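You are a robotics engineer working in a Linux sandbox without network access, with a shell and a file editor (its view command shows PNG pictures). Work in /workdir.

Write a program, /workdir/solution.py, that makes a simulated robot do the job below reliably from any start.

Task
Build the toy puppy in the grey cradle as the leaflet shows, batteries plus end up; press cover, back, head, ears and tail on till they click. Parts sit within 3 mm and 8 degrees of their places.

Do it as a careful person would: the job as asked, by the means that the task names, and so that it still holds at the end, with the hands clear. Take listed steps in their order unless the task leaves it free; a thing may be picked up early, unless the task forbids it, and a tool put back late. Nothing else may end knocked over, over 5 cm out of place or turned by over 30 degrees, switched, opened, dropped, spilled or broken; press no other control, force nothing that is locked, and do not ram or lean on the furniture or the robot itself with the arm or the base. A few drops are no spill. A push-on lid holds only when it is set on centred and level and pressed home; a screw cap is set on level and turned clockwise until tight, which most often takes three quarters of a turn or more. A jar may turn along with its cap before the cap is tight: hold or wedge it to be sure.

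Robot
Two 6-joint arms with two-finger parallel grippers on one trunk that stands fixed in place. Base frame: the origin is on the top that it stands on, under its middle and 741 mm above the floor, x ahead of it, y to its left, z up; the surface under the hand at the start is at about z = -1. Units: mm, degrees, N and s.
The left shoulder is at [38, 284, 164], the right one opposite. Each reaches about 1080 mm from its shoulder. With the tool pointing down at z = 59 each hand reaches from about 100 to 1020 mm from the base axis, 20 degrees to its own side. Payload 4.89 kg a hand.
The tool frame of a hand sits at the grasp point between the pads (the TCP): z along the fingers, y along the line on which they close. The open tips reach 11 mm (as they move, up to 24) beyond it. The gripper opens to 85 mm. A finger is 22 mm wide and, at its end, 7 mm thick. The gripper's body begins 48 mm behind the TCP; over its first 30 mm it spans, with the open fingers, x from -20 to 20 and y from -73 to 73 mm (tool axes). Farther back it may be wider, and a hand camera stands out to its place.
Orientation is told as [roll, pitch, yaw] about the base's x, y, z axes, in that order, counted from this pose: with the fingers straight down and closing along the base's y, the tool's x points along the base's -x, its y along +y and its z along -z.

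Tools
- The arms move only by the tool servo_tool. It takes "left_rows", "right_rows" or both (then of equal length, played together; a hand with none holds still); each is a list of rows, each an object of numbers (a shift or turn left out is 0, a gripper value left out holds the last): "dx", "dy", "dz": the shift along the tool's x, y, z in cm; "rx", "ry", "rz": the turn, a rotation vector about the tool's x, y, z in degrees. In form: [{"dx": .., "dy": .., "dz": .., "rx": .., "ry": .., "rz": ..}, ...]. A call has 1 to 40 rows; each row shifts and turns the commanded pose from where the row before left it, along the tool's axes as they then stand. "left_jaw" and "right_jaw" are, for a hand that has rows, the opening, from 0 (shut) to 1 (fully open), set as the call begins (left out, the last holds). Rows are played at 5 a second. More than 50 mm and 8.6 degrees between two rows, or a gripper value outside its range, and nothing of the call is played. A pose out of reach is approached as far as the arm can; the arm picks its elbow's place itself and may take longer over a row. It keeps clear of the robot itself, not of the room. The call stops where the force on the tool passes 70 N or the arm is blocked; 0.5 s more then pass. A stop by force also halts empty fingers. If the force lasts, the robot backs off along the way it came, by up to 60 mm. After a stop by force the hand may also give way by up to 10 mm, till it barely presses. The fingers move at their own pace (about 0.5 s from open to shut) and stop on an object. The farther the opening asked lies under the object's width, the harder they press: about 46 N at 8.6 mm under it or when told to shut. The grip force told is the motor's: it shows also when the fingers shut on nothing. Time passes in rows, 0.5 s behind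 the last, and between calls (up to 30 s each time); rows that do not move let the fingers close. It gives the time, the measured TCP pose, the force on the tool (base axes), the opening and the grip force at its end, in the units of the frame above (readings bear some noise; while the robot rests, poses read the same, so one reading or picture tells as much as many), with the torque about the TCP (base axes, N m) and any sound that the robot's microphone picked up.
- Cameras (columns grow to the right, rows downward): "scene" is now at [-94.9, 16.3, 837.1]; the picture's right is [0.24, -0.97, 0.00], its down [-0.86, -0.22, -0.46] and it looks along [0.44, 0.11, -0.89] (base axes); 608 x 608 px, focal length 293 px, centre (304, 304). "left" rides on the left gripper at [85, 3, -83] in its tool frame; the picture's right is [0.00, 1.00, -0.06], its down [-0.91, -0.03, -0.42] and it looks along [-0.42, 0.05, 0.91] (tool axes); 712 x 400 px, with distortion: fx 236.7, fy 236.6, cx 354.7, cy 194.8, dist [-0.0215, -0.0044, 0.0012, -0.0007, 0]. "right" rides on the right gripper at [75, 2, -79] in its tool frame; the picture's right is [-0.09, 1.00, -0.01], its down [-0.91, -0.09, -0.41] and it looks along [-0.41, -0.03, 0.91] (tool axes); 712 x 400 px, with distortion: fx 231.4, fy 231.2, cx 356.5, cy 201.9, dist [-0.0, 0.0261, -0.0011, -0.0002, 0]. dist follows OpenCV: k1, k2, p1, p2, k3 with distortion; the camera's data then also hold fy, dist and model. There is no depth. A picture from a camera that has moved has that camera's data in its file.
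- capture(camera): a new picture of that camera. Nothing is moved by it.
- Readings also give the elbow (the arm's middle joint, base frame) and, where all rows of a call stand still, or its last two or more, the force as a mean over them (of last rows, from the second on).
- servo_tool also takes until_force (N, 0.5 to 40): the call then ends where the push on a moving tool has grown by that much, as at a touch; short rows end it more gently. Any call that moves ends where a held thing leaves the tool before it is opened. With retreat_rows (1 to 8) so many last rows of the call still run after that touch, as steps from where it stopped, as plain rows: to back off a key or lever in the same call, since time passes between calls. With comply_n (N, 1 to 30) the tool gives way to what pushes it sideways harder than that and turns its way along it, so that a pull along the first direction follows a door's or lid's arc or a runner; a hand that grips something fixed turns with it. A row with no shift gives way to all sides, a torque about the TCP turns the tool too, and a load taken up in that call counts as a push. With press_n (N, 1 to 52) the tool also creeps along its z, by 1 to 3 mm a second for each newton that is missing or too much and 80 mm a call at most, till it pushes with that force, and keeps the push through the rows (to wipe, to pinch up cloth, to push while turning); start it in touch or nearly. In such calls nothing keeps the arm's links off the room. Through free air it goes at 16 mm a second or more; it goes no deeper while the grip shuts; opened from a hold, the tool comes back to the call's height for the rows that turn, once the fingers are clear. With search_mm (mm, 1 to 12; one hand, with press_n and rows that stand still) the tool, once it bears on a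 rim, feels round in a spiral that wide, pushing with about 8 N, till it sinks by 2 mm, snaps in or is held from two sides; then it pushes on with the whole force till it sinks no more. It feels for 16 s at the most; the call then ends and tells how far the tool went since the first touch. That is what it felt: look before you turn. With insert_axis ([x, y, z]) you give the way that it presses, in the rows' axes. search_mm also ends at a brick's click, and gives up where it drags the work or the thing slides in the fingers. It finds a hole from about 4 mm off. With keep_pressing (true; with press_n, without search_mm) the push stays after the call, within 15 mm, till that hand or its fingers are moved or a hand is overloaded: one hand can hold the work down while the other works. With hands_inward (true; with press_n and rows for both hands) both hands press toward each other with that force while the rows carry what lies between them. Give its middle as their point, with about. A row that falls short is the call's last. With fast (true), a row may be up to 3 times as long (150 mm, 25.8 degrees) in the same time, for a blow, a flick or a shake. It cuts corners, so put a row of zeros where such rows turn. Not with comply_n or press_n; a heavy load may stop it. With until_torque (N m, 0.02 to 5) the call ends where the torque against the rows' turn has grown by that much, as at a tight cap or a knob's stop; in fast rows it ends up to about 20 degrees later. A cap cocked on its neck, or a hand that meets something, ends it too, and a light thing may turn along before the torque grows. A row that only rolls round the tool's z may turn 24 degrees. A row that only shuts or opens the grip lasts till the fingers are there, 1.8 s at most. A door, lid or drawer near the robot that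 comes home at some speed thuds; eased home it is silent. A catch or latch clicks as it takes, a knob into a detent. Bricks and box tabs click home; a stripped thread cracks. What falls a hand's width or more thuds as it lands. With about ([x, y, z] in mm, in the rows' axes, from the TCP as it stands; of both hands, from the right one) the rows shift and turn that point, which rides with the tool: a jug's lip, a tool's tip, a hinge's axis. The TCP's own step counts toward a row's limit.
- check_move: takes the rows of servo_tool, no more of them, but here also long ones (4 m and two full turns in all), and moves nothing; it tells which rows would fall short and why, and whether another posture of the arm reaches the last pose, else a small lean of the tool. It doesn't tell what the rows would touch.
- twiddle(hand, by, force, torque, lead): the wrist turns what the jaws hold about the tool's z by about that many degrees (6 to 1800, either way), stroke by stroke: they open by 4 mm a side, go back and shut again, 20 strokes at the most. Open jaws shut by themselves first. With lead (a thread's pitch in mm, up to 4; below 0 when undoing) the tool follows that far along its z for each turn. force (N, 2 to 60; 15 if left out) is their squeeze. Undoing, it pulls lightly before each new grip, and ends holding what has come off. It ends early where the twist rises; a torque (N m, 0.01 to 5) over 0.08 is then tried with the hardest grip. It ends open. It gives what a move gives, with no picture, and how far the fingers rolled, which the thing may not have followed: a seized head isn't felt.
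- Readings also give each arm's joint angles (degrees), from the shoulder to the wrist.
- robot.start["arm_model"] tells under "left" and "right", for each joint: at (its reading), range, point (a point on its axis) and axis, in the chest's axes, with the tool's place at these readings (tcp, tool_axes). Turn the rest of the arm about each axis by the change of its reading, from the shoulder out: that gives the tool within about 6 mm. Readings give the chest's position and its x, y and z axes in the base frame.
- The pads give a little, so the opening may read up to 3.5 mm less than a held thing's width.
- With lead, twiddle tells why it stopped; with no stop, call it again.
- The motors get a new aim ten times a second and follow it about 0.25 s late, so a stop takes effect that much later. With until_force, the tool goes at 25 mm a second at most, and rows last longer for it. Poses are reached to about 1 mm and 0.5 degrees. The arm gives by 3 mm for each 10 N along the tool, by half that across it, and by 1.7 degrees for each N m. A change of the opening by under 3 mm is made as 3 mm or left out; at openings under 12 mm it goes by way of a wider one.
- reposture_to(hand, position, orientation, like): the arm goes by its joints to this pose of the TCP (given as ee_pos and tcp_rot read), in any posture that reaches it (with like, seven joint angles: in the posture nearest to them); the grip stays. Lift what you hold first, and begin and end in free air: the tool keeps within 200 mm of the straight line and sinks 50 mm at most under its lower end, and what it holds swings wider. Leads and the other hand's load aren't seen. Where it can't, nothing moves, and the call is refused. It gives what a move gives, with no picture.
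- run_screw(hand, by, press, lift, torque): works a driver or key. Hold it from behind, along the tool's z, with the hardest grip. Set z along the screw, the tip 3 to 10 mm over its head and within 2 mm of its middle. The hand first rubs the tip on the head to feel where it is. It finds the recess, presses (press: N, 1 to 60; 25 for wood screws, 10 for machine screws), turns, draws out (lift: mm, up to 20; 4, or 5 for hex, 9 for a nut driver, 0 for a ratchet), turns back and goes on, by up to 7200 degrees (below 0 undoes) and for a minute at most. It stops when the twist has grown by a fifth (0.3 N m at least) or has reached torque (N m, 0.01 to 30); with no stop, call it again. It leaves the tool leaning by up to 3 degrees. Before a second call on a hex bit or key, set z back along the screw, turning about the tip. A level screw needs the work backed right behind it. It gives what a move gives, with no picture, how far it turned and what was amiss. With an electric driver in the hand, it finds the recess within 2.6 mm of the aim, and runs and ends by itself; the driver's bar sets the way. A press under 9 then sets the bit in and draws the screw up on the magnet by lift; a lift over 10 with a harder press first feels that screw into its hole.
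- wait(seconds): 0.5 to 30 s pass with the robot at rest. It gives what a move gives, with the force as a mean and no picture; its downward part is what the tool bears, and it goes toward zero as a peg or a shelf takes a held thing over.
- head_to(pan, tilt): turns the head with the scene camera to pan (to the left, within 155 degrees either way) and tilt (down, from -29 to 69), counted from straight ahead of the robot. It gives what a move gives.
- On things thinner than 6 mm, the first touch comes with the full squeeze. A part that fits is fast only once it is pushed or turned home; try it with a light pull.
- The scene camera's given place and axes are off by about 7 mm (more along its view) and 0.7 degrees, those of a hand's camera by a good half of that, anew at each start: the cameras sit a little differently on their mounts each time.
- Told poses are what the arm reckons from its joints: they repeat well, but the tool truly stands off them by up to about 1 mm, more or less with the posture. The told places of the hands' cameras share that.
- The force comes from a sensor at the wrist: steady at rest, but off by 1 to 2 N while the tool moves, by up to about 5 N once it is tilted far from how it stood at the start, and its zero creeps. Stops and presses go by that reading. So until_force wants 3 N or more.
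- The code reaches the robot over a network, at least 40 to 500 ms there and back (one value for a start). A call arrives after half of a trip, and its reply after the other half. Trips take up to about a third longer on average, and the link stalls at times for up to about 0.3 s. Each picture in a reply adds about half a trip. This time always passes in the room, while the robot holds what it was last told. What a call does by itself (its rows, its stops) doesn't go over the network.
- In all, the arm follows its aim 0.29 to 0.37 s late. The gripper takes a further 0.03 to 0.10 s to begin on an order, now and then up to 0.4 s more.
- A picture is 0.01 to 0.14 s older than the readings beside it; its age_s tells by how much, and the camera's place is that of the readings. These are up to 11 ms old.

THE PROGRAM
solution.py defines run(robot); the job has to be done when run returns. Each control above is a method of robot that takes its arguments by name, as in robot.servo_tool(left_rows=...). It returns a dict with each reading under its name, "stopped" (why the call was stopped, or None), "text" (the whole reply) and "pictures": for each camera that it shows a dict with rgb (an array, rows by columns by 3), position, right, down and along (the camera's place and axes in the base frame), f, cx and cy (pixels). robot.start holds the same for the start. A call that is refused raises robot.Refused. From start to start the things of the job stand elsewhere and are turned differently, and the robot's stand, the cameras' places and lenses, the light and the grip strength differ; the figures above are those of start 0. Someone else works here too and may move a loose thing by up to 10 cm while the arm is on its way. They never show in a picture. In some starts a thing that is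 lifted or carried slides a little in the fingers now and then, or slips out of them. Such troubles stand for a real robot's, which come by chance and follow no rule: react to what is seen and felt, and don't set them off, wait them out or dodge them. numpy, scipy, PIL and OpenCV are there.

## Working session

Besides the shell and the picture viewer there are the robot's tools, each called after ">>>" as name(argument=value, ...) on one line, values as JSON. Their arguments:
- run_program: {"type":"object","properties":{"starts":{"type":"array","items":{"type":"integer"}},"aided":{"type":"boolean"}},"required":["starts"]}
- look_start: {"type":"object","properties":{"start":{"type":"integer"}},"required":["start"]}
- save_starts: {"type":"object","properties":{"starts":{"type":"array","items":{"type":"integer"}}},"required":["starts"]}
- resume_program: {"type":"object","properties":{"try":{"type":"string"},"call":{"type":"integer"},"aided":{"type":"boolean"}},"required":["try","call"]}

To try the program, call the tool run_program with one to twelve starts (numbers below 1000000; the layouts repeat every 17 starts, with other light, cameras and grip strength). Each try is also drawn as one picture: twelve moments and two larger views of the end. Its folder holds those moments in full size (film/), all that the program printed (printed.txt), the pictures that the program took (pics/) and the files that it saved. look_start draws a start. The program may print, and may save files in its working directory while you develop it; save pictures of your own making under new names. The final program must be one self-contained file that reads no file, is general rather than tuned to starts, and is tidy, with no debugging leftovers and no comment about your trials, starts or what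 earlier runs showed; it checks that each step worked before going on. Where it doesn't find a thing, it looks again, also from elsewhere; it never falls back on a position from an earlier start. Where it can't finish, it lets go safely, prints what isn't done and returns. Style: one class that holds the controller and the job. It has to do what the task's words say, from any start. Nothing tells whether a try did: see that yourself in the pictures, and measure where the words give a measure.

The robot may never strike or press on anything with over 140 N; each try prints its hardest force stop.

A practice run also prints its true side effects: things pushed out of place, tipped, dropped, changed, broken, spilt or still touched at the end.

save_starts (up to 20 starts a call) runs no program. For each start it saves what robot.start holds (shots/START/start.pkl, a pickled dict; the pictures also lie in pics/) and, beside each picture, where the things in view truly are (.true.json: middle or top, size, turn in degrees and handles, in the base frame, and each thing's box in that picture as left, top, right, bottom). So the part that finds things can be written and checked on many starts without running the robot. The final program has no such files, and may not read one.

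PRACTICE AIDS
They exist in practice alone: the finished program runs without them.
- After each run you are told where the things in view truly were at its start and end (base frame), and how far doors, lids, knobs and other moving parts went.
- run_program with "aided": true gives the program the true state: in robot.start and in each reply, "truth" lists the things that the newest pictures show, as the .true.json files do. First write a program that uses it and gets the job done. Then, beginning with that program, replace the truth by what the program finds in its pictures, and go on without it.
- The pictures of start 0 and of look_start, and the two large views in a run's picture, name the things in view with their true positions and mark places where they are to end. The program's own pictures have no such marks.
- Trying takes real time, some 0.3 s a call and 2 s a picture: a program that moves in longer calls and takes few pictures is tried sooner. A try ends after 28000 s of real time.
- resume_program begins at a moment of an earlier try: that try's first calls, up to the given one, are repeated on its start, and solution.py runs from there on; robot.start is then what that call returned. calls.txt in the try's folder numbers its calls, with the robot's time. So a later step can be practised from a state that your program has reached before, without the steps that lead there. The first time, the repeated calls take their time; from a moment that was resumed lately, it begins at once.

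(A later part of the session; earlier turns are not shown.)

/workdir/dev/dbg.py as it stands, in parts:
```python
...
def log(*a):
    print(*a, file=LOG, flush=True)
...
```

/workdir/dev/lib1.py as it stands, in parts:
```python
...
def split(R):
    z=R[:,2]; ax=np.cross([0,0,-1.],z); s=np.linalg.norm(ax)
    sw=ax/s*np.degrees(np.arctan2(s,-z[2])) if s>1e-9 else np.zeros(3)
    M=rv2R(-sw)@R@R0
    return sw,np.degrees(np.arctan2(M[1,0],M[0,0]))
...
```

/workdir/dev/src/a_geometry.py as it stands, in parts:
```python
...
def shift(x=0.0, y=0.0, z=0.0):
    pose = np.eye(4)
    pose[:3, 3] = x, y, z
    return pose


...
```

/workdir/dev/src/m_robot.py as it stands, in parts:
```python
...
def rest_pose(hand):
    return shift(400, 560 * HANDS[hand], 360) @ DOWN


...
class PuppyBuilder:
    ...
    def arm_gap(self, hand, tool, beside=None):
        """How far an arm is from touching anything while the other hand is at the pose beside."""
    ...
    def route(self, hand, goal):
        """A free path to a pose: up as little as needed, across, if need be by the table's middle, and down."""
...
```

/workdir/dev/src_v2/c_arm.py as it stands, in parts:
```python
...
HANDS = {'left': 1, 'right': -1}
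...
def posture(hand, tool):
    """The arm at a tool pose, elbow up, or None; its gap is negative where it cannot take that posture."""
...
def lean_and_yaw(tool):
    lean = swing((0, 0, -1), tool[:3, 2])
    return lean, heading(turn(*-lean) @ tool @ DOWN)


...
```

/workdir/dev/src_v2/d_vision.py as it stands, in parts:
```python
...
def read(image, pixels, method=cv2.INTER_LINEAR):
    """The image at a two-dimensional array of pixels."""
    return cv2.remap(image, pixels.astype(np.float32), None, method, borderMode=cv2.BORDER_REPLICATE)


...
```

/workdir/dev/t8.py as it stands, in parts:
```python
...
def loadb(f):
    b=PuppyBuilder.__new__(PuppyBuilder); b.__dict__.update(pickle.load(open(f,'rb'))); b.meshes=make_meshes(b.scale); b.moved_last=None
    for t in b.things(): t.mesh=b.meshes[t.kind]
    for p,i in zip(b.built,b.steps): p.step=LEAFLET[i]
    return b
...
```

```bash
cd /workdir && cat dev/src/g_parts.py dev/src/c_arm.py; cat dev/t8.py
```

```text
# ---------------------------------------------------------------- the kit and its leaflet

def grips(points, depths, ways, width, penalty=0.0):
    """Where the pads may bear on a part and how far the tips then reach past; the first are the best."""
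    return [Record(point=np.array(point), axes=axes, depth=depth, width=width, penalty=penalty + 1.5 * min(i, 2) + j)
            for (i, point), (j, depth), axes in itertools.product(enumerate(points), enumerate(depths), ways)]


def kind(period, entry, match, holds, spare=(), crown=None, outward=0, rim=None):
    """What the builder knows of a sort of part.

    period: the turn after which it looks the same; entry: how far above its place it meets its seat;
    rim: the height below which it is inside;
    match: how well its model has to suit the pictures; spare: grips that only serve to move it;
    crown: where to press on it, if it clicks; outward: the side from which it has to come.
    """
    return Record(period=period, entry=entry, match=match, grips=holds, spare=list(spare),
                  crown=crown, outward=outward, rim=rim or entry - 2.5)


def leg_kind(outward):
    return kind(360, 14, 0.19, grips([(0, 0, HIP)], (6, 3.5, 2), ALONG, 30),
                grips([(0, -3.1 * outward, HIP)], (9, 5), ACROSS, 18.2), outward=outward, rim=6)


TILTS = 0, 12, -12, 25, -25, 38, -38, 45, -45, 52, -52
ROUND = 20
ACROSS, ALONG, AROUND = ([turn(z=yaw) for yaw in yaws] for yaws in ((0, 180), (90, -90), range(0, 360, ROUND)))
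TOP_TO_FOOT = turn(x=90), turn(x=-90)
KINDS = {
    'belly': kind(360, 14, 0.22,
                  grips([(-5, 0, 25), (-28, 0, 23), (28, 0, 23)], (8, 4), ACROSS, 58)
                  + grips([(0, 0, 33)], (9, 5), ALONG, 45, 12),
                  grips([(66, 0, 20), (-66, 0, 20)], (6, 2), ACROSS, 58, 3)
                  + grips([(x, y, 15) for x in (0, 66) for y in (24, -24)], (12, 7), TOP_TO_FOOT, 29.9)),
    'gearbox': kind(360, 37, 0.2,
                    grips([(0, 2.2, 58)], (14, 8), ACROSS, 39.9),
                    grips([(x, 2.2, z) for z in (55, 20) for x in (25, -25)], (10,), ACROSS, 39.9, 2)
                    + grips([(x, 2.2, 37.5) for x in (0, 25, -25)], (6, 0), TOP_TO_FOOT, 75)),
    'battery': kind(ROUND, 34, 0.2,
                    grips([(0, 0, 45)], (8, 5, 2), AROUND, 14.2),
                    grips([(0, 0, 25), (0, 0, 10)], (8, 5, 2), ACROSS, 14.2)),
    'cover': kind(180, 16, 0.33,
                  grips([(0, 0, 13)], (9, 5, 2), ACROSS, 40) + grips([(0, 0, 13)], (9, 5, 2), ALONG, 23),
                  grips([(x, 0, z) for z in (13, 6) for x in (5, -5)], (5, 2), ACROSS, 40)
                  + grips([(0, y, z) for z in (13, 6) for y in (12, -12)], (5, 2), ALONG, 23), (0, 0, 19)),
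    'left leg': leg_kind(1),
    'right leg': leg_kind(-1),
    'back': kind(360, 7, 0.26,
                 grips([(0, 0, 38), (-20, 0, 38), (20, 0, 38)], (14, 7), ACROSS, 58),
                 grips([(55, 0, 74)], (8, 4), ALONG, 14, 5) + grips([(62, 0, 34), (-62, 0, 34)], (8,), ACROSS, 58, 3)
                 + grips([(x, y, 31) for x in (0, 25, -30) for y in (14, -14)], (10,), TOP_TO_FOOT, 62), (0, 0, 62)),
    'tail': kind(360, 8, 0.3,
                 grips([(0, 0, 9)], (6, 3), ACROSS, 18.4) + grips([(-0.5, 0, 15)], (4,), ACROSS, 17, 6),
                 grips([(0, 0, 9), (0, 0, 17)], (6, 3), AROUND, 17.5, 1), (-13, 0, 47)),
    'collar': kind(ROUND, 22, 0.19,
                   grips([(0, 0, 7)], (5, 2.5, 1), AROUND, 34)),
    'head': kind(360, 12, 0.23,
                 grips([(0, 0, 23)], (10, 5), ACROSS, 54),
                 grips([(-3, 0, 25.9)], (5, -4), TOP_TO_FOOT, 51.8, 3), (3, 0, 52)),
    'ear': kind(180, 7, 0.23,
                grips([(0, 0, 9)], (6, 3), ALONG, 13) + grips([(0, 0, 15)], (3.5,), ALONG, 12.3, 5)
                + grips([(0, 0, 9)], (6, 3, 1.5), ACROSS, 20.8, 6),
                grips([(0, 0, 14), (0, 0, 18)], (4, 2), ACROSS, 19.5, 5), (0, 0, 30))}

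LEAFLET = [Record(name=name, base=base, place=np.array(place)) for name, base, place in (
    ('belly', 'cradle', (0, 0, RAIL)), ('gearbox', 'belly', (17.4, -2, 4.8)),
    ('battery', 'belly', (-63, 8.6, 3.5)), ('battery', 'belly', (-63, -8.6, 3.5)),
    ('cover', 'belly', (-63, 0, 37.7)),
    ('left leg', 'belly', (52, 35.6, -40.3)), ('left leg', 'belly', (-52, 35.6, -40.3)),
    ('right leg', 'belly', (52, -35.6, -40.3)), ('right leg', 'belly', (-52, -35.6, -40.3)),
    ('back', 'belly', (0, 0, 30)), ('tail', 'back', (-60, 0, 62)), ('collar', 'back', (55, 0, 62)),
    ('head', 'back', (55, 0, 72)), ('ear', 'head', (-3, 13, 44.9)), ('ear', 'head', (-3, -13, 44.9)))]


def rests(name, mesh):
    """The attitudes in which a part may lie, from upright to upside down."""
    sides = [turn(y=-90), turn(y=90), turn(x=90), turn(x=-90)][::{360: 1, 180: 2, ROUND: 4}[KINDS[name].period]]
    steps = np.linspace(-0.6, 0.6, 41)
    cone = unit(np.stack(np.meshgrid(steps, steps, [1.0]), -1).reshape(-1, 3))
    found = [np.eye(4)]
    for side in sides + ([] if name == 'collar' else [turn(y=180)]):
        settled = cone[(carry(side, mesh.cloud.mean(0) - mesh.bulk) @ cone.T).max(0).argmin()]
        if 0.87 < settled[2] < 0.99 and KINDS[name].period != ROUND:
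            found.append(turn(*swing(settled, (0, 0, 1))) @ side)
        found.append(side)
    return found


def fits_round(hold, part):
    """Whether the slightly opened hand stays clear of the part that it is to hold."""
    return box_gap(hold.tool, hand_boxes(hold.width + 5, hold.width + 5), part.mesh.bulk) > 1.5


def upright(pose):
    return pose[2, 2] > 0.85


def turns_of(name, mesh, rest):
    """The turns about the vertical at which to look for a part."""
    return np.arange(0, KINDS[name].period if upright(rest) else 360, np.clip(500 // mesh.half[0], 6, ROUND))
# ------------------------------------------------------------------- arms and grippers

HANDS = {'left': 1, 'right': -1}
DOWN = turn(y=180).round()


def other(hand):
    return 'left' if hand == 'right' else 'right'


def tip_reach(opening):
    """How far the fingertips stand out beyond the TCP."""
    return np.sqrt(57.15 ** 2 - (opening / 2 - 6) ** 2) - 32.97


def finger_solids(opening):
    """The fingertips as the hand's camera sees them."""
    pad = [(-11.1, -37.2), (11.1, -37.2), (11.1, -4.6), (9.7, -1.2), (6.3, 0.2),
           (-6.3, 0.2), (-9.7, -1.2), (-11.1, -4.6)]
    back = [rectangle(-6.1, 6.1, 6.7, y, z) for y, z in ((14.1, -34), (14, -9.5), (11.8, -5.1))]
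    place = shift(0, opening / 2, tip_reach(opening))
    return paired(placed(place, slab(pad, (0.2, 1.6, 6.7), 'grey black')),
                  placed(place, loft(back, 'black', (False, True))))


def gripper_solids(opening):
    """A hull round all of the gripper that can hide something from its camera."""
    y, z = opening / 2, tip_reach(opening)
    links = [rectangle(-21, 21, 10, 75, -60), rectangle(-21, 21, y - 1, y + 30, z - 45),
             rectangle(-18, 18, y - 1, y + 26, z - 35), rectangle(-8, 8, y + 4, y + 16, z - 33),
             rectangle(-8, 8, y + 4, y + 15, z - 4)]
    return [box(-22, 22, -45, 45, -80, -48, 'black'),
            *paired(box(-11.5, 11.5, y - 0.5, y + 7.5, z - 38, z + 0.3, 'black'), loft(links, 'black'))]


def hand_boxes(opening, closed):
    """Middles and half sizes of boxes round a hand that closes from one opening to another."""
    inner, outer, low, high = closed / 2, opening / 2, tip_reach(opening), tip_reach(closed)
    spans = [(-11, 11, inner, outer + 7, low - 37, high), (-6.5, 6.5, inner, outer + 12.5, low - 37, high - 4.5),
             (-6.5, 6.5, inner, outer + 14.5, low - 37, high - 7), (-20, 20, inner, outer + 16, -60, high - 36),
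             (-14, 14, inner, outer + 33, -60, high - 42)]
    spans += [(x0, x1, -y1, -y0, z0, z1) for x0, x1, y0, y1, z0, z1 in spans]
    spans += [(-20, 20, -73, 73, -90, -42), (-42, 42, -45, 45, -260, -72), (-75, 110, -30, 30, -140, -64)]
    spans = np.array(spans).reshape(-1, 3, 2)
    return spans.mean(2), np.ptp(spans, axis=2) / 2


def box_gap(pose, boxes, points):
    """The least distance from the boxes at a pose to the points."""
    axes = carry(inv(pose), points).T.astype(np.float32, order='C')
    middles, halves = np.float32(boxes)[..., None]
    return np.sqrt((np.maximum(abs(axes - middles) - halves, 0) ** 2).sum(1).min(initial=np.inf))


def box_bottom(pose, boxes):
    return (carry(pose, boxes[0])[:, 2] - boxes[1] @ abs(pose[2, :3])).min()


def spheres(*capsules):
    """Rows of x, y, z and radius along capsules."""
    return np.vstack([np.linspace([*a, radius], [*b, radius], 2 + int(norm(b - a) / 40))
                      for a, b, radius in capsules])


MAST = np.vstack([[0, 0, 30, 60], np.linspace([0, 0, 0, 40], [-200, 0, 800, 25], 25)])


def sphere_gap(one, other):
    return (cdist(one[:, :3], other[:, :3]) - one[:, 3:] - other[:, 3]).min()


def posture(hand, tool):
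    """The arm at a tool pose, elbow up, or None; its gap is negative where it cannot take that posture."""
    side, up = HANDS[hand], np.array([0.0, 0.0, 1.0])
    base = np.array([60.0, 420.0 * side, 164.0])
    x, _, z, tcp = tool[:3].T
    outer = tcp - 242 * z
    ahead, across = (outer - base)[:2]
    if np.hypot(ahead, across) < 150:
        return None
    pan = np.arctan2(across, ahead) + side * np.arcsin(134 / np.hypot(ahead, across))
    along = np.array([np.cos(pan), np.sin(pan), 0.0])
    axle = side * np.array([along[1], -along[0], 0.0])
    link = side * unit(np.cross(axle, z))
    inner = outer - 100 * link
    out, rise = (inner - base) @ along, (inner - base)[2]
    bend = np.arccos(np.clip((out ** 2 + rise ** 2 - 425 ** 2 - 392 ** 2) / (2 * 425 * 392), -1, 1))
    roll = np.degrees(np.arctan2(-side * x @ np.cross(link, z), -x @ link))
    spare = min(np.degrees(bend) - 15, 163 - np.degrees(bend), 171 - abs(roll), 150 * (0.94 - abs(z @ axle)))
    lift = np.arctan2(out, rise) - np.arctan2(392 * np.sin(bend), 425 + 392 * np.cos(bend))
    elbow = base + 425 * (along * np.sin(lift) + up * np.cos(lift))
    shoulder = base + 138 * axle
    trunk = spheres((base - 164 * up, base, 70), (base, shoulder, 70), (shoulder, elbow + 138 * axle, 70))
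    wrist = spheres((inner, outer, 76), (outer, tcp - 130 * z, 76), (tcp - 100 * z, tcp - 50 * z, 48),
                    (*carry(tool, [(0, 50, -50), (0, -50, -50)]), 45),
                    (*carry(tool, [(0, 45, 0), (0, -45, 0)]), 34),
                    (*carry(tool, [(85, 0, -83), (85, 0, -93)]), 30))
    forearm = spheres((elbow, inner - 134 * axle, 65), (inner - 134 * axle, inner, 65))
    body = np.vstack([trunk, forearm, wrist])
    return Record(body=body, trunk=trunk, limb=np.vstack([forearm, wrist[:4]]),
                  pan=np.degrees(pan), winding=np.degrees(pan) + side * roll,
                  gap=min(sphere_gap(wrist, trunk), sphere_gap(body, MAST), 2 * spare))


def load_gap(hand, tool, mesh, pose, beside):
    """How far a part held at a pose in the tool's frame is from both shoulders and the mast."""
    arms = posture(hand, tool), posture(other(hand), beside)
    load = np.insert(carry(tool @ pose, mesh.bulk[::20]), 3, 20, axis=1)
    return sphere_gap(load, np.vstack([MAST] + [arm.trunk for arm in arms if arm]))


def swung_to(hand, tool, x, y):
    """The tool over another point of the table, with the wrist rolled as before."""
    moved = shift(x, y, tool[2, 3]) @ attitude(tool)
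    before, after = posture(hand, tool), posture(hand, moved)
    return nudged(moved, (0, 0, 0, 0, 0, after.pan - before.pan)) if before else moved


def lean_and_yaw(tool):
    lean = swing((0, 0, -1), tool[:3, 2])
    return lean, heading(turn(*-lean) @ tool @ DOWN)


def leg_of_path(hand, start, goal, stride):
    """Poses from start to goal that keep off the arm's own base and within the wrist's range."""
    (lean0, yaw0), (lean1, yaw1) = lean_and_yaw(start), lean_and_yaw(goal)
    first, last = posture(hand, start), posture(hand, goal)
    wound = last.winding - first.winding if first and last else 0
    spin = wound + wrap(yaw1 - yaw0 - wound)
    base = np.array([60, 420 * HANDS[hand]])
    line = np.linspace(start[:3, 3], goal[:3, 3], 61)
    radii = norm(line[:, :2] - base, axis=1)
    least = np.minimum(np.linspace(radii[0], radii[-1], 61), 340)
    line[:, :2] = base + (line[:, :2] - base) * np.maximum(1, least / radii)[:, None]
    length = 60 * norm(np.diff(line, axis=0), axis=1).max()
    angle = np.hypot(norm(lean1 - lean0), spin) + 0.3 * norm(lean1 - lean0)
    count = int(np.ceil(max(1, length / stride, angle / 8)))
    return [shift(*(np.interp(60 * t, range(61), line[:, i]) for i in range(3)))
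            @ turn(*(lean0 + t * (lean1 - lean0))) @ turn(z=yaw0 + t * spin) @ DOWN
            for t in np.arange(1, count + 1) / count]


def path_through(hand, stations, stride):
    return [pose for start, goal in itertools.pairwise(stations) for pose in leg_of_path(hand, start, goal, stride)]


def rows_along(start, poses):
    steps = [inv(a) @ b for a, b in zip([start] + poses, poses)]
    return [dict(zip(('dx', 'dy', 'dz', 'rx', 'ry', 'rz'),
                     map(float, [*step[:3, 3] / 10, *rotation_vector(step)]))) for step in steps]


exec(open('/workdir/dev/off.py').read())
# planner and routes from the first saved state of runs
def loadb(f):
    b=PuppyBuilder.__new__(PuppyBuilder); b.__dict__.update(pickle.load(open(f,'rb'))); b.meshes=make_meshes(b.scale); b.moved_last=None
    for t in b.things(): t.mesh=b.meshes[t.kind]
    for p,i in zip(b.built,b.steps): p.step=LEAFLET[i]
    return b
def first(d): return min(glob.glob(d+'/state_*.pk'),key=lambda f:int(f.split('_')[-1][:-3]))
def sim(b):
    out=''
    for step in b.steps_left():
      if not any(p.kind==step.name for p in b.loose): continue
      for i in range(4):
        try: pl,direct=b.plan_step(step)
        except RuntimeError: out+=step.name+':NONE '; pl=Record(part=[p for p in b.loose if p.kind==step.name][0],target=b.seats(step)[0]); break
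        if pl.cost>4 or not direct: out+='%s%s:%s%d/w%.0f/%.0f%s '%('' if direct else 'ASIDE ',pl.part.kind[:3],pl.hand[0],round(np.degrees(np.arcsin(pl.hold.tool[2,0]))),pl.hold.width,pl.cost,'S'*pl.stow)
        h=pl.hand; b.aim={h:rest_pose(h),other(h):stow_poses(other(h))[-1] if pl.stow else rest_pose(other(h))}; T=pl.part.pose@pl.hold.tool
        b.readings={h+'_grip_width':pl.hold.width}
        if b.route(h,b.clear_above(T,b.own_boxes(h))) is None: out+='NOROUTE1-'+pl.part.kind+' '
        b.forget(pl.part); b.held=Record(hand=h,part=pl.part,pose=inv(pl.hold.tool)); b.aim[h]=b.clear_above(T,b.own_boxes(h))
        def gaps(R): return [load_gap(h,t,pl.part.mesh,b.held.pose,b.aim[other(h)]) for t in [b.aim[h]]+R]
        if pl.stow:
            G=b.clear_above(shift(340, 170 * HANDS[h], 60) @ DOWN, b.own_boxes(h))
            if b.route(h,G) is None: out+='NOROUTE2-'+pl.part.kind+' '
            b.aim={h:G,other(h):rest_pose(other(h))}
        R=b.route(h,b.clear_above(shift(z=30)@pl.target@pl.hold.tool,b.own_boxes(h)))
        if R is None: out+='NOROUTE3-'+pl.part.kind+' '
        elif min(gaps(R))<5: out+='gap-%s %.0f %.0f '%(pl.part.kind,gaps(R)[0],min(gaps(R)))
        b.held=None; b.loose.append(pl.part)
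        if direct: break
        pl.part.pose=pl.target; out+=str(pl.target[:2,3].round())
      p=pl.part; b.forget(p); p.pose=pl.target; p.step=step; b.built.append(p)
    return out
if __name__=='__main__':
  for d in sys.argv[1:]:
    t0=time.time(); print(d[9:],sim(loadb(first(d))),round(time.time()-t0),flush=True)
```

```bash
cd /workdir && grep -n "STATE work cover" runs/024_start46/log.txt; awk '/STATE work cover/{p=1} p{print} /TROUBLE/{if(p&&++n==2)exit}' runs/024_start46/log.txt | cut -c1-230 | head -70; ls runs/024_start46/state*
```

```text
222:STATE work cover 149
STATE work cover 149
PLAN #149 t388 cpu70 cover [ 370.  -291.8    0.4] [  0.    0.  147.8] right cost 3.1 [ 7.   0.  29.9] lean [0. 0.] yaw 0.0  w 37.4 open 55.4
   #150 t395 l 19 [400. 560. 360.] lean [0. 0.] yaw 0.0 err [ 0.  -0.1  0.8] F [-0.43  0.25 -0.56] w 75.8    
   #151 t398 r 13 [ 364.1 -288.1   65.3] lean [0. 0.] yaw 147.8 err [-0.9  0.7 -0.4] F [-0.14 -1.05 -0.53] w 77.0    
   look s050 right #152
   fit cover s050 x [-0.2  0.1  0.   0.   0.   0.1] e 0.74 c 0.61 m 1.75 
   cand cover [([370.0, -292.0, 9.0], 1.0, 1.73), ([365.0, -289.0, 9.0], 1.0, 0.49)]
   fit right leg s050 x [-0.5  0.4  0.   0.   0.  -0.5] e 0.40 c 0.77 m 1.86 
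   fit left leg s050 x [-0.4  0.6  0.   0.   0.   0.4] e 0.43 c 0.78 m 1.99 
   fit tail s050 x [0. 0. 0. 0. 0. 0.] e 0.00 c 0.00 m 0.00 
   fit collar s050 x [-0.1  0.   0.   0.   0.   0. ] e 0.66 c 0.79 m 3.10 
   fit ear s050 x [0. 0. 0. 0. 0. 0.] e 0.00 c 0.00 m 0.00 
   #153 t401 r 1 [ 363.9 -288.    60.9] lean [0. 0.] yaw 147.9 err [-0.5 -0.5 -0.1] F [-0.2 -0.1  0. ] w 55.5    
   #154 t403 r 7 [ 363.9 -288.    30.3] lean [0. 0.] yaw 147.9 err [ 0.1  0.3 -0.2] F [ 0.1  0.  -0.1] w 55.5 {'until_force': 5}   
   look s051 right #155
   fit cover s051 x [-0.4  0.2  0.   0.   0.  -0.2] e 0.63 c 0.53 m 1.40 
   #156 t405 r 4 [ 364.  -287.7   30.1] lean [ 0.2 -0. ] yaw 147.7 err [-0.1  0.   0.3] F [-0.4  -0.43  0.09] w 37.4    
   #157 t407 r 3 [ 363.9 -287.7   42.4] lean [ 0.2 -0. ] yaw 147.7 err [-0.1  0.   0.2] F [-0.4 -0.3 -0.5] w 37.4 {'until_force': 20}   
   #158 t408 r 2 [ 363.8 -287.7   57.6] lean [ 0.2 -0. ] yaw 147.7 err [ 0.3 -0.1 -0.4] F [-0.2 -0.3 -0.6] w 37.4    
   look s052 right #159
   #160 t415 l 24 [ 466.6 -194.6  175.6] lean [-31.8  31.8] yaw -135.0 err [-1.4 -0.3  0.3] F [-1.1  -0.21 -0.89] w 75.8    
   look s053 left #161
TRACK cover first 0.85 best 1.04  stereo 0.96 1.04 [-4.4 -0.1 -4.3] [ 0.1 45.1 -0.3]
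   #162 t423 l 24 [400. 560. 360.] lean [0. 0.] yaw 0.0 err [ 2.4 -0.6  0.9] F [-0.44  0.02 -0.52] w 75.8    
   #163 t431 r 34 [301.7  -2.4 146.8] lean [45.2 -3.5] yaw 85.7 err [-0.7 -0.3  0.4] F [-0.7 -3.3  0.7] w 37.4    
   look s054 right #164
   #165 t438 l 21 [331.5  57.2 267.3] lean [-26.  15.] yaw -120.0 err [-0.4  0.  -0.5] F [-1.05 -0.36 -0.98] w 75.8    
   look s055 left #166
TRACK cover first 1.02 best 1.45  stereo 0.93 1.50 [4.2 0.1 3.8] [  0.  -40.9   0.1]
   #167 t446 r 7 [302.8  10.8 133.4] lean [ 4.5 -0.4] yaw 85.7 err [-0.4 -0.  -0.1] F [-0.2 -1.6 -0.5] w 37.4 {'until_force': 5}   
   look s056 right #168
   cover s056 x [ 0.1 -0.3  0.3  0.  -2.2  0.5] e 0.46 c 0.60 m 1.08 
LINE [1.08] [ 0.1 -0.3  0.3] [ 0.  -2.2  0.5]
   #169 t478 r 4 [302.6  11.6 125.5] lean [ 2.3 -0.2] yaw 86.2 err [ 0.2 -0.4 -0.7] F [-0.5 -0.3 -0.4] w 37.4 {'until_force': 5}   
   #170 t482 r 16 [302.6  11.6 102.5] lean [ 2.3 -0.2] yaw 86.2 err [0.  0.8 5.8] F [-0.8  0.   1.1] w 37.4 {'until_force': 5} NOT stopped in row 16 (right hand): FORCE; the commanded pose now lies on the row's line, as far along 
   #171 t484 r 8 [302.6  11.6 108.3] lean [ 2.3 -0.2] yaw 86.2 err [ 0.   0.7 -0.4] F [-1.    0.06  6.83] w 37.4 {'press_n': 8.0}   
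   #172 t487 r 8 [302.6  12.3 107.9] lean [ 2.1 -0.2] yaw 86.2 err [ 0.2  0.3 -0.1] F [-1.72 -0.69  9.71] w 37.4 {'press_n': 10.0}   
   #173 t489 r 8 [302.8  12.6 107.8] lean [ 2.1 -0.2] yaw 86.2 err [-0.3  0.  -1.2] F [-2.23  0.9  15.4 ] w 37.4 {'press_n': 17.0}   {'heard': 'snap'}
   #174 t492 r 8 [302.5  12.6 106.6] lean [ 2.1 -0.2] yaw 86.2 err [-0.5 -0.3  0.1] F [-0.3   0.21  2.72] w 37.4 {'press_n': 1.0}   
INSERT touch:1.8 8(7):1.4 10(10):1.3 17(15):0.1* 1(3):0.2 [-0.6  0.7]
   #175 t493 r 1 [302.   12.3 106.7] lean [ 2.1 -0.2] yaw 86.2 err [ 0.1 -0.2 -0.3] F [-0.23 -0.22 -0.48] w 44.4    
   #176 t495 r 6 [302.1  12.1 156.4] lean [ 2.3 -0.2] yaw 86.2 err [ 0.  -0.1 -0.5] F [-0.2 -0.8 -0.4] w 44.4    
   #177 t496 r 1 [302.1  12.  155.9] lean [ 2.3 -0.2] yaw 86.2 err [0. 0. 0.] F [-0.12 -0.59 -0.49] w 76.2    
   look s057 left #178
   look s058 right #179
INSPECT cover True [ 0.1 -0.1  0.6] [-0.3  0.9  0.3] [1.97, 1.96, 1.92] snap
STATE work left leg 179
PLAN #179 t496 cpu129 left leg [ 286.4 -176.5    0.4] [  0.    0.  153.4] right cost 3.3 [ 0.   7.  75.3] lean [0. 0.] yaw 90.0  w 28.0 open 46.0
TROUBLE #179 RuntimeError('the right hand did not get to its place')
STATE recover 179
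SURVEY [ 284. -175.   36.] []
SURVEYED [] []
STATE work left leg 179
PLAN #179 t496 cpu270 left leg [ 286.4 -176.5    0.4] [  0.    0.  153.4] right cost 3.3 [-0.   7.  75.3] lean [0. 0.] yaw -90.0  w 28.0 open 46.0
TROUBLE #179 RuntimeError('the right hand did not get to its place')
runs/024_start46/state_120.pk
runs/024_start46/state_149.pk
runs/024_start46/state_179.pk
runs/024_start46/state_42.pk
runs/024_start46/state_68.pk
runs/024_start46/state_93.pk
```

```bash
cd /workdir && awk '/STATE work cover/{p=1} p{print} /TROUBLE/{if(p&&++n==2)exit}' runs/024_start55/log.txt | cut -c1-230 | head -60; cat dev/sv.py
```

```text
STATE work cover 143
PLAN #143 t365 cpu69 cover [348.9 219.6   0.7] [ 0.   0.  68.5] left cost 1.2 [ 0.   0.  30.3] lean [0. 0.] yaw 0.0  w 39.3 open 57.3
   #144 t371 r 22 [ 400. -560.  360.] lean [0. 0.] yaw 0.0 err [ 0.  -0.4 -0.1] F [-0.39  0.06 -0.3 ] w 76.0    
   #145 t376 l 17 [348.9 219.6  66. ] lean [0. 0.] yaw 68.5 err [-1.   0.5  0.7] F [ 0.1 -0.3  0.4] w 76.9    
   look s051 left #146
   fit cover s051 x [-0.   0.1  0.   0.   0.  -0.1] e 0.70 c 0.76 m 1.84 
   cand cover [([349.0, 220.0, 10.0], 1.0, 1.83)]
   fit right leg s051 x [-0.6  0.4  0.   0.   0.   1. ] e 0.54 c 0.91 m 2.73 
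   fit left leg s051 x [-0.5  0.1  0.   0.   0.   0.4] e 0.56 c 0.89 m 2.81 
   fit right leg s051 x [-0.9  0.9  0.   0.   0.   0.2] e 0.56 c 0.89 m 2.77 
   fit tail s051 x [-0.1  0.   0.   0.   0.  -0.7] e 0.62 c 0.88 m 1.95 
   fit collar s051 x [-0.1 -0.   0.   0.   0.   0. ] e 0.66 c 0.57 m 2.61 
   fit ear s051 x [-0.   0.1  0.   0.   0.   0.3] e 0.66 c 0.90 m 2.73 
   #147 t378 l 1 [348.9 219.6  62.7] lean [0. 0.] yaw 68.4 err [ 0.8 -0.6 -0.2] F [-0.4  0.1  0. ] w 57.5    
   #148 t380 l 7 [348.9 219.6  31. ] lean [0. 0.] yaw 68.4 err [ 0.3  0.5 -0.1] F [-0.2 -0.3  0. ] w 57.5 {'until_force': 5}   
   look s052 left #149
   fit cover s052 x [-0.3 -0.   0.   0.   0.   0. ] e 0.71 c 0.75 m 1.87 
   #150 t382 l 4 [349.2 220.1  30.9] lean [0.1 0.1] yaw 68.4 err [-0.2 -0.2  0.1] F [-0.24 -0.44  0.32] w 39.2    
   #151 t383 l 3 [349.  219.9  43. ] lean [-0.2 -0.1] yaw 68.4 err [-0.1 -0.3  0.3] F [-0.2  0.1 -0.6] w 39.2 {'until_force': 20}   
   #152 t384 l 2 [348.9 219.6  53.3] lean [-0.2 -0.1] yaw 68.4 err [-0.2  0.1 -0.4] F [ 0.1 -0.2 -0.4] w 39.2    
   look s053 left #153
   #154 t391 r 22 [416.6 100.5 171.9] lean [39.  22.5] yaw 120.0 err [-0.1  0.2  0. ] F [-0.25  0.04  1.07] w 76.0    
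   look s054 right #155
TRACK cover first 1.94 best 1.96  stereo 1.67 1.68 [ 0.2 -0.2 -2.4] [ 0.1 -0.3 -0. ]
   #156 t398 r 22 [ 400. -560.  360.] lean [0. 0.] yaw 0.0 err [ 1.4 -0.8 -2.4] F [-0.54 -0.28  0.11] w 76.0    
   #157 t404 l 27 [ 315.5 -146.3  146.4] lean [0.4 0.1] yaw -85.1 err [ 1.3 -0.7  0. ] F [-0.3  0.   0. ] w 39.2    
   look s055 left #158
   track cover first 1.45 best 1.45   [0. 0. 0.] [0. 0. 0.]
   #159 t407 l 3 [ 315.5 -146.3  136.4] lean [0.4 0.1] yaw -85.1 err [ 0.3 -0.1  0.2] F [-0.1 -0.1  0.1] w 39.2 {'until_force': 5}   
   look s056 left #160
   #161 t414 r 24 [ 412.8 -242.5  257.6] lean [31.8 31.8] yaw 135.0 err [0.9 0.6 0.8] F [-0.67 -0.88  1.05] w 76.0    
   look s057 right #162
TRACK cover first 1.45 best 1.57 X stereo 1.31 1.46 [ 2.7 -0.4  1. ] [ 0.3 54.4 -0.8]
TROUBLE #162 RuntimeError('it has slid too far in the fingers')
STATE recover 162
   #163 t421 l 4 [ 315.8 -146.4  171.6] lean [0.3 0.2] yaw -85.2 err [ 0.   0.2 -0.1] F [-0.5 -0.6 -0.6] w 39.2    
TROUBLE in recover #163 RuntimeError('there is no place to set it down')
exec(open('/workdir/dev/off.py').read())
# sv.py run size radius name...   (radius 0: whole; name 12 or 12:kind ; trailing + draws models)
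d=glob.glob('runs/'+sys.argv[1].replace('_','_start'))[0]; size=int(sys.argv[2]); R=float(sys.argv[3]); ims=[]; ms=None
for a in sys.argv[4:]:
    n,_,k=a.rstrip('+').partition(':'); v=loadv(d+'/s%03d.pkl'%int(n)); r=v.raw; ms=ms or make_meshes(r['scale'])
    T=[Record(kind=q,pose=p,mesh=ms[q]) for q,p in r['things']]
    if r['held']: T.append(Record(kind=r['held'][1],mesh=ms[r['held'][1]],pose=r['tools'][r['held'][0]]@r['held'][2]))
    c=middle_of([t for t in T if t.kind.startswith(k)][-1]) if not k.startswith('@') else np.array(eval(k[1:]),float)
    ims.append(draw(v,T if a[-1]=='+' else (),crop=(c,R),size=size) if R else draw(v,T if a[-1]=='+' else (),s=size/712))
cv2.imwrite('/tmp/a.jpg',tile(ims,min(len(ims),max(1,1300//size))))
```

```bash
cd /workdir && python3 dev/sv.py 024_46 215 40 052:cov 052:cov+ 053:cov 053:cov+ 054:cov 055:cov && cp /tmp/a.jpg /tmp/b.jpg && python3 dev/sv.py 024_55 215 40 056:cov 056:cov+ 057:cov 057:cov+ 053:cov 054:cov && python3 -c "
import cv2,numpy as np
cv2.imwrite('/tmp/a.jpg',np.vstack([cv2.imread('/tmp/b.jpg'),cv2.imread('/tmp/a.jpg')]))"; cat dev/src/d_vision.py; cat dev/t10.py; cat dev/off.py
```

```text
# ------------------------------------------------------------------- models in pictures

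def camera_pose(picture):
    left, _, right = np.linalg.svd(np.c_[picture['right'], picture['down'], picture['along']])
    pose = shift(*picture['position'])
    pose[:3, :3] = left @ right
    return pose


def project(view, points):
    """The pixels of points given in the camera's frame."""
    depth = np.maximum(points[..., 2], 1)
    x, y = points[..., 0] / depth, points[..., 1] / depth
    k1, k2, p1, p2 = view.distortion[:4]
    r2 = np.minimum(x * x + y * y, 4)
    gain = 1 + k1 * r2 + k2 * r2 * r2
    return view.centre + view.focal * np.stack([x * gain + 2 * p1 * x * y + p2 * (r2 + 2 * x * x),
                                                y * gain + p1 * (r2 + 2 * y * y) + 2 * p2 * x * y], -1)


def in_frame(view, points, pixels):
    height, width = view.image.shape[:2]
    return ((points[..., 2] > 20) & (norm(points[..., :2], axis=-1) < 1.7 * points[..., 2])
            & (pixels > 4).all(-1) & (pixels < [width - 5, height - 5]).all(-1))


def read(image, pixels, method=cv2.INTER_LINEAR):
    """The image at a two-dimensional array of pixels."""
    return cv2.remap(image, pixels.astype(np.float32), None, method, borderMode=cv2.BORDER_REPLICATE)


def facing(mesh, seen):
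    """The triangles that face a camera which sees the mesh at the given pose."""
    triangles = carry(seen, mesh.corners)[mesh.faces[mesh.normals @ inv(seen)[:3, 3] > mesh.offsets]]
    return triangles[(triangles[:, :, 2] > 5).all(1)]


def ray_depths(triangles, rays):
    """The depth at which each ray (x / z, y / z) first meets a triangle."""
    flat = triangles[:, :, :2] / triangles[:, :, 2:]
    if len(rays):
        triangles = triangles[(flat.max(1) > rays.min(0)).all(1) & (flat.min(1) < rays.max(0)).all(1)]
    triangles = triangles[abs(np.linalg.det(triangles)) > 1e-6]
    rays = np.c_[rays, np.ones(len(rays))].astype(np.float32)
    a, b, c = rays @ inv(triangles).astype(np.float32).transpose(2, 1, 0)
    return 1 / np.where((a >= 0) & (b >= 0) & (c >= 0), a + b + c, 0).max(1, initial=1e-9)


def unhidden(view, points, others, across=0.0):
    """Which points of the camera's frame the gripper and the others don't hide (None: all)."""
    if others is None:
        return np.ones(len(points), bool)
    triangles = np.vstack([facing(view.gripper, inv(view.mount))]
                          + [facing(thing.mesh, inv(view.pose) @ thing.pose) for thing in others])
    rays = points[:, :2] / points[:, 2:]
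    depths = ray_depths(triangles, np.vstack([rays + across, rays - across]))
    return depths.reshape(2, -1).min(0) > points[:, 2] - 4


def outline(view, mesh, seen, others=(), spacing=3.0):
    """Points along the contours and creases of a mesh that show in the view."""
    front = mesh.normals @ inv(seen)[:3, 3] > mesh.offsets
    one, two = front[mesh.edges[:, 2]], front[mesh.edges[:, 3]]
    shown = (one != two) | (one & mesh.sharp)
    edges = np.where(one[:, None], mesh.edges, mesh.edges[:, [1, 0, 3, 2]])[shown]
    corners = carry(seen, mesh.corners)
    a, b = corners[edges[:, 0]], corners[edges[:, 1]]
    lengths = np.minimum(norm(project(view, a) - project(view, b), axis=1), 500)
    ends = np.cumsum(lengths)
    count = int(np.clip(ends[-1] / spacing, 60, 900))
    stations = (np.arange(count) + 0.5) / count * ends[-1]
    on = np.searchsorted(ends, stations)
    a, b, t = a[on], b[on], (1 - (ends[on] - stations) / (lengths[on] + 1e-9))[:, None]
    near, far = t * np.maximum(a[:, 2:], 1), (1 - t) * np.maximum(b[:, 2:], 1)
    points = a + (b - a) * near / (near + far)
    pixels = project(view, points)
    normals = unit(project(view, points + 0.05 * unit(b - a)) - pixels)[:, ::-1] * [-1, 1]
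    kept = np.flatnonzero(in_frame(view, points, pixels))
    rays = points[kept, :2] / points[kept, 2:] + 0.3 * normals[kept] / view.focal
    kept = kept[ray_depths(facing(mesh, seen), rays) > points[kept, 2] - 1.5]
    kept = kept[unhidden(view, points[kept], others, 2 * normals[kept] / view.focal)]
    return Record(points=carry(inv(seen), points[kept]), pixels=pixels[kept], normals=normals[kept],
                  contour=(one != two)[shown][on[kept]], paints=mesh.paints[edges[on[kept], 2]])


def edge_candidates(view, line, reach):
    """Offsets and qualities of the three best picture edges across each outline point."""
    steps = np.arange(-reach - 1, reach + 1.01, 0.5)
    across = line.pixels[:, None] + steps[:, None] * line.normals[:, None]
    along = line.normals[:, None, ::-1] * [1, -1]
    profile = sum(read(view.image, across + i * along, cv2.INTER_CUBIC) for i in (-1, 0, 1)) / 3
    change = profile[:, 2:] - profile[:, :-2]
    strength = np.sqrt(change.mean(2) ** 2 + 4.5 * change.var(2))
    before, here, after = strength[:, :-2], strength[:, 1:-1], strength[:, 2:]
    peaks = np.where((here > before) & (here >= after), here, 0)
    offsets = steps[2:-2] + 0.25 * (before - after) / np.minimum(before - 2 * here + after, -1e-6)
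    best = np.argsort(-peaks, axis=1)[:, :3]
    offsets, peaks = np.take_along_axis(offsets, best, 1), np.take_along_axis(peaks, best, 1)
    quality = peaks ** 2 / (peaks ** 2 + 16) * np.minimum(1, 2 * peaks / (peaks[:, :1] + 1e-6))
    return np.where(peaks > 0, offsets, 99), quality


def fit_edges(items, seen, spread, reaches=(6, 3, 2)):
    """Finds the numbers x that bring the meshes' outlines onto the pictures' edges.

    items lists (view, mesh, things in the way); seen(x) gives each item's pose in its camera's
    frame; spread tells how far from zero each number is likely to be, or holds it with 0.
    """
    spread = np.array(spread, float)
    free, x = np.flatnonzero(spread), np.zeros(len(spread))
    prior = np.diag(spread[free] ** -2)
    for reach in reaches:
        lines = {i: outline(view, mesh, pose, others)
                 for i, ((view, mesh, others), pose) in enumerate(zip(items, seen(x)))}
        lines = {i: line for i, line in lines.items() if len(line.points) > 3}
        if not lines:
            return Record(x=x, weights=np.zeros(1), items=np.zeros(1), doubt=spread)

        def offsets(x):
            poses = seen(x)
            return np.concatenate([
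                ((project(items[i][0], carry(poses[i], line.points)) - line.pixels) * line.normals).sum(1)
                for i, line in lines.items()])

        found, quality = np.hstack([edge_candidates(items[i][0], line, reach) for i, line in lines.items()])
        slopes = np.stack([offsets(x + 0.01 * np.eye(len(x))[i]) / 0.01 for i in free], 1)
        change = np.zeros(len(free))
        for _ in range(8):
            misses = found - (slopes @ change)[:, None]
            weights = quality / (1 + (misses / (0.5 * reach - 0.35)) ** 2) ** 2
            misses, weights = misses[np.arange(len(misses)), weights.argmax(1)], weights.max(1)
            normal = slopes.T @ (slopes * weights[:, None]) + prior
            change += np.linalg.solve(normal, slopes.T @ (weights * misses) - prior @ (x[free] + change))
        x[free] += change
    doubt = np.zeros(len(x))
    doubt[free] = np.sqrt(np.diag(inv(normal)))
    return Record(x=x, weights=weights, doubt=doubt,
                  items=np.repeat(list(lines), [len(line.points) for line in lines.values()]))


def mount_by_fingers(view):
    """Where the camera sits on its hand, judged by how it sees the fingertips."""
    items = [(view, make_mesh(finger_solids(view.opening)), None)]
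    fits = []
    for across, down in itertools.product((0, -4, 4, -8, 8), (0, -5, 5)):
        mount = shift(down, across, down) @ view.mount
        fit = fit_edges(items, lambda x: [inv(nudged(mount, x))], [4, 4, 4, 0, 0, 0], (9, 6, 4, 3, 2))
        fits.append((fit.weights.mean(), nudged(mount, fit.x)))
    return max(fits, key=lambda fit: fit[0])[1]


exec(open('/workdir/dev/off.py').read())
import re
def casts(d):
    f=min(glob.glob(d+'/state_*.pk'),key=lambda f:int(f.split('_')[-1][:-3])); return pickle.load(open(f,'rb')).get('cast',dict.fromkeys(HANDS,0))
MS={}
def world(d,names):
    vs=[loadv(f'{d}/{n}.pkl') for n in names]; r=vs[0].raw; c=casts(d)
    for v in vs: v.tones=v.tones-c[v.hand]
    b=PuppyBuilder.__new__(PuppyBuilder); b.scale=r['scale']; b.meshes=ms=MS.get(d) or MS.setdefault(d,make_meshes(b.scale))
    T=[Record(kind=q,pose=p,mesh=ms[q]) for q,p in r['things']]; b.cradle=T[0]; b.built=[t for t in T[1:] if norm((t.pose-T[0].pose)[:2,3])<100]; b.loose=[t for t in T[1:] if norm((t.pose-T[0].pose)[:2,3])>=100]
    b.table=r['table']; b.trays=r['trays']; b.tool=lambda h:r['tools'][h]; b.opening=lambda h:vs[0].opening
    h,k,P=r['held']; w=vs[0].opening
    pt=min((b.scale*g.point for g in KINDS[k].grips+KINDS[k].spare),key=lambda q:norm(carry(P,q)-[0,0,tip_reach(w)-7]))
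    b.held=Record(hand=h,part=Record(kind=k,mesh=ms[k],pose=r['tools'][h]@P),pose=P,hold=Record(point=pt,width=w))
    return b,vs
def true_of(b,v):
    t=[t for t in v.truth or [] if b.held.part.kind in t['name']]
    return min(t,key=lambda t:norm(t['centre']-(v.tool@b.held.pose)[:3,3])) if t else None
tilt=lambda T:np.degrees(np.arccos(min(1,T[2,2])))
if __name__=='__main__':
  for d in sorted(glob.glob('runs/01[6-9]_*')+glob.glob('runs/02*')):
    for l in open(d+'/log.txt'):
        l=' '.join(l.split())
        if l.startswith('look'): last=l.split()[1]
        if l.lower().startswith('track'):
            f,bb=map(float,re.findall(r'first (\S+) best (\S+)',l)[0])
            b,(v,)=world(d,[last]); t=true_of(b,v)
            if bb<1.12*f and f>1 and (not t or abs(t['tilt']-tilt(b.held.part.pose))<5): continue
            H=[(x, z, sw) for sw in sorted(range(-56, 57, 8), key=abs) for x, z in ((0, 0), (3, 4), (-3, -3), (6, 8))]
            t0=tilt(b.held.part.pose); F=b.measure_held([v],H)
            s=lambda f:'m%.2f ev%3.0f c%.2f t%2.0f'%(f.match,f.evidence,f.colours,tilt(f.pose))
            print(d[5:].replace('start',''),last,b.held.part.kind[:7],'true',t and t['tilt'],'bel %.0f'%t0,'| first',s(F[0]),'| bym',s(max(F,key=lambda f:f.match)),'| byev',s(max(F,key=lambda f:f.evidence)),flush=True)
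import sys,glob,pickle,time,os
os.environ.setdefault('OMP_NUM_THREADS','1')
exec(compile(''.join(open(f).read() for f in sorted(glob.glob('/workdir/dev/src/[a-z]_*.py'))),'src','exec'))
np.set_printoptions(precision=2,suppress=True,linewidth=200)
def loadv(f):
    p=pickle.load(open(f,'rb')); h=p['cam']
    if p['rgb'].ndim<3: p['rgb']=cv2.imdecode(p['rgb'],1)
    v=Record(name=f.split('/')[-1][:-4],hand=h,rgb=p['rgb'],image=cv2.GaussianBlur(p['rgb'].astype(np.float32),(0,0),.6),focal=np.array([p['f'],p.get('fy',p['f'])]),centre=np.array([p['cx'],p['cy']]),distortion=np.array(p.get('dist',np.zeros(5))),truth=p.get('truth'),raw=p)
    v.pose=camera_pose(p); v.tool=p['tools'][h]; v.mount=inv(v.tool)@v.pose; v.opening=p['jaws'][h]; v.gripper=make_mesh(gripper_solids(v.opening))
    v.tones=tones_of(v.image)
    if 'mount' in p: v.mount=p['mount']; v.pose=v.tool@v.mount
    return v
def tile(ims,c):
    h=max(i.shape[0] for i in ims); w=max(i.shape[1] for i in ims); ims=[cv2.copyMakeBorder(i,0,h-i.shape[0],0,w-i.shape[1],0) for i in ims]
    while len(ims)%c: ims.append(ims[0]*0)
    return np.vstack([np.hstack(ims[i:i+c]) for i in range(0,len(ims),c)])
def draw(v,things=(),pts=None,s=1.,gam=.8,crop=None,size=400):
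    H,W=v.rgb.shape[:2]; c=np.array([W,H])/2; sz=np.array([int(W*s),int(H*s)]); k=-s
    if crop is not None:
        P=carry(inv(v.pose),crop[0]); c=project(v,P); k=-size/2/(crop[1]*v.focal[0]/P[2]); sz=np.array([size,size])
    im=cv2.warpAffine((255*(v.rgb[...,::-1]/255.)**gam).astype(np.uint8),np.c_[np.eye(2)*k,sz/2-k*c],tuple(map(int,sz)),flags=cv2.INTER_CUBIC)
    def dots(U,col):
        for p in (U-c)*k+sz/2: cv2.circle(im,(int(p[0]*16),int(p[1]*16)),9,col,-1,cv2.LINE_AA,4)
    for i,t in enumerate(things): dots(outline(v,t.mesh,inv(v.pose)@t.pose,[o for o in things if o is not t],2.).pixels,[(0,0,255),(0,255,0),(255,0,255),(255,255,0)][i%4])
    if pts is not None: dots(project(v,carry(inv(v.pose),pts)),(0,255,255))
    cv2.putText(im,v.name,(3,12),0,.4,(0,255,255),1); return im
```

View /tmp/a.jpg

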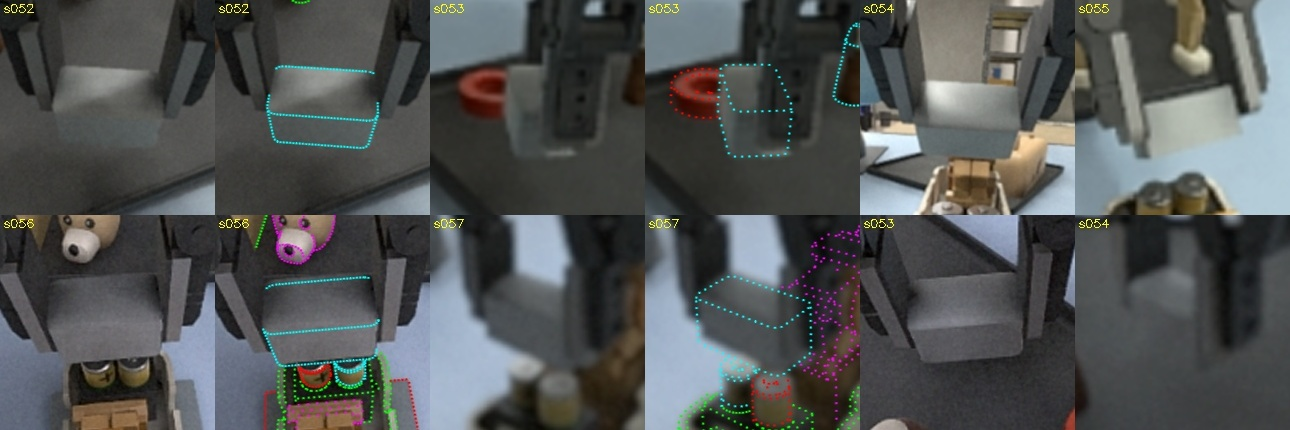

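```bash
cd /workdir && python3 - <<'E'
import glob,re
import numpy as np
for d in sorted(glob.glob('runs/02[0-4]_*')):
    for l in open(d+'/log.txt'):
        if l.startswith('TRACK'):
            a=re.findall(r'\[([^\]]*)\]',l)
            try: t=np.array(a[-2].split(),float); r=np.array(a[-1].split(),float)
            except: continue
            if np.abs(r).max()>7 or np.abs(t).max()>4.5: print(d[5:].replace('start',''),' '.join(l.split())[6:])
E
```

```text
021_37 head first 0.62 best 1.37 [-3.3 -0.7 -5.2] [-0.7 55.5 0.8]
021_38 battery first 1.31 best 1.93 [-2.7 -0.3 -3.4] [ 0.1 -38.6 0. ]
022_44 ear first 1.63 best 1.85 stereo 2.04 2.22 [-1.6 -0.5 2.7] [-7.4 -1.1 -2.1]
022_46 right leg first 0.86 best 2.37 stereo 0.83 2.27 [-0.6 -0. -0. ] [ -0.2 -11.8 0.7]
022_46 right leg first 2.66 best 2.92 stereo 2.62 2.79 [-0.6 0. -0.5] [-0. 11.3 0.2]
022_46 right leg first 1.25 best 2.43 stereo 1.27 2.43 [ 0.5 -0.1 -1. ] [ 0. -8.4 -0.1]
022_46 right leg first 2.63 best 2.77 stereo 2.70 2.72 [-0.2 0.1 -0.5] [ 0.3 7.8 -0. ]
022_46 right leg first 0.97 best 2.43 stereo 0.85 2.42 [ 0.9 0.1 -1.5] [ 0.6 -12.1 -0. ]
023_37 belly first 0.90 best 2.15 X stereo 1.94 2.02 [0.9 0.5 5.5] [ 0.2 -1.8 0.5]
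023_38 belly first 2.59 best 2.59 stereo 1.79 2.40 [0.1 0.2 5.9] [ 0.1 -3.9 0.3]
023_38 gearbox first 0.82 best 1.25 stereo 0.68 1.01 [6.5 2.9 8. ] [ 0.1 -22.6 0.2]
023_38 gearbox first 1.12 best 1.57 stereo 1.18 1.30 [-10.5 1. 2.4] [ 1.4 -48.9 0.2]
023_39 gearbox first 0.75 best 0.75 stereo 0.75 1.02 [-5.7 -1.8 6.3] [2. 1.2 1.3]
023_40 cover first 0.99 best 1.46 stereo 1.01 1.21 [ 2.9 0.5 -2.2] [-0.1 17.9 0.2]
023_40 cover first 1.24 best 1.49 stereo 1.12 1.32 [ 0.3 -0.7 -0.8] [-0. 8.8 0.1]
023_50 tail first 0.77 best 1.44 stereo 1.38 1.77 [-1.7 -0.9 0.4] [-15.9 1.3 2.4]
024_46 cover first 0.85 best 1.04 stereo 0.96 1.04 [-4.4 -0.1 -4.3] [ 0.1 45.1 -0.3]
024_46 cover first 1.02 best 1.45 stereo 0.93 1.50 [4.2 0.1 3.8] [ 0. -40.9 0.1]
024_55 cover first 1.45 best 1.57 X stereo 1.31 1.46 [ 2.7 -0.4 1. ] [ 0.3 54.4 -0.8]
024_64 tail first 0.79 best 1.52 stereo 0.68 1.82 [ 0.2 -0.1 4.8] [ 0.2 -0.2 -1. ]
```

```bash
cd /workdir && cat > /tmp/q.py <<'E'
__name__='x'
exec(open('/workdir/dev/t8.py').read())
b=loadb('runs/024_start46/state_179.pk')
b.readings={'left_grip_width':76,'right_grip_width':76}
for h in HANDS:
    l,y=lean_and_yaw(b.aim[h]); print(h,b.aim[h][:3,3],l,y,'gap',b.arm_gap(h,b.aim[h]),posture(h,b.aim[h]).gap)
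    for dz in (20,40,80,120): print('  up',dz,b.arm_gap(h,shift(z=dz)@b.aim[h]))
    print('  route',b.route(h,rest_pose(h)) is not None)
E
python3 /tmp/q.py
```

```text
left [331.1  57.2 266.8] [-26.01  14.95   0.  ] -119.89999999999999 gap -46.92599068784471 95.98546663961574
  up 20 -49.84586634224766
  up 40 -46.43154970029598
  up 80 -45.939004514919006
  up 120 -45.30294612339908
  route False
right [302.1  12.  155.9] [ 2.29 -0.15  0.  ] 86.2 gap -46.92599068784471 94.07733155305951
  up 20 -40.56321887092649
  up 40 -39.49830579033994
  up 80 -40.462207822823125
  up 120 -32.223875249577446
  route False
```

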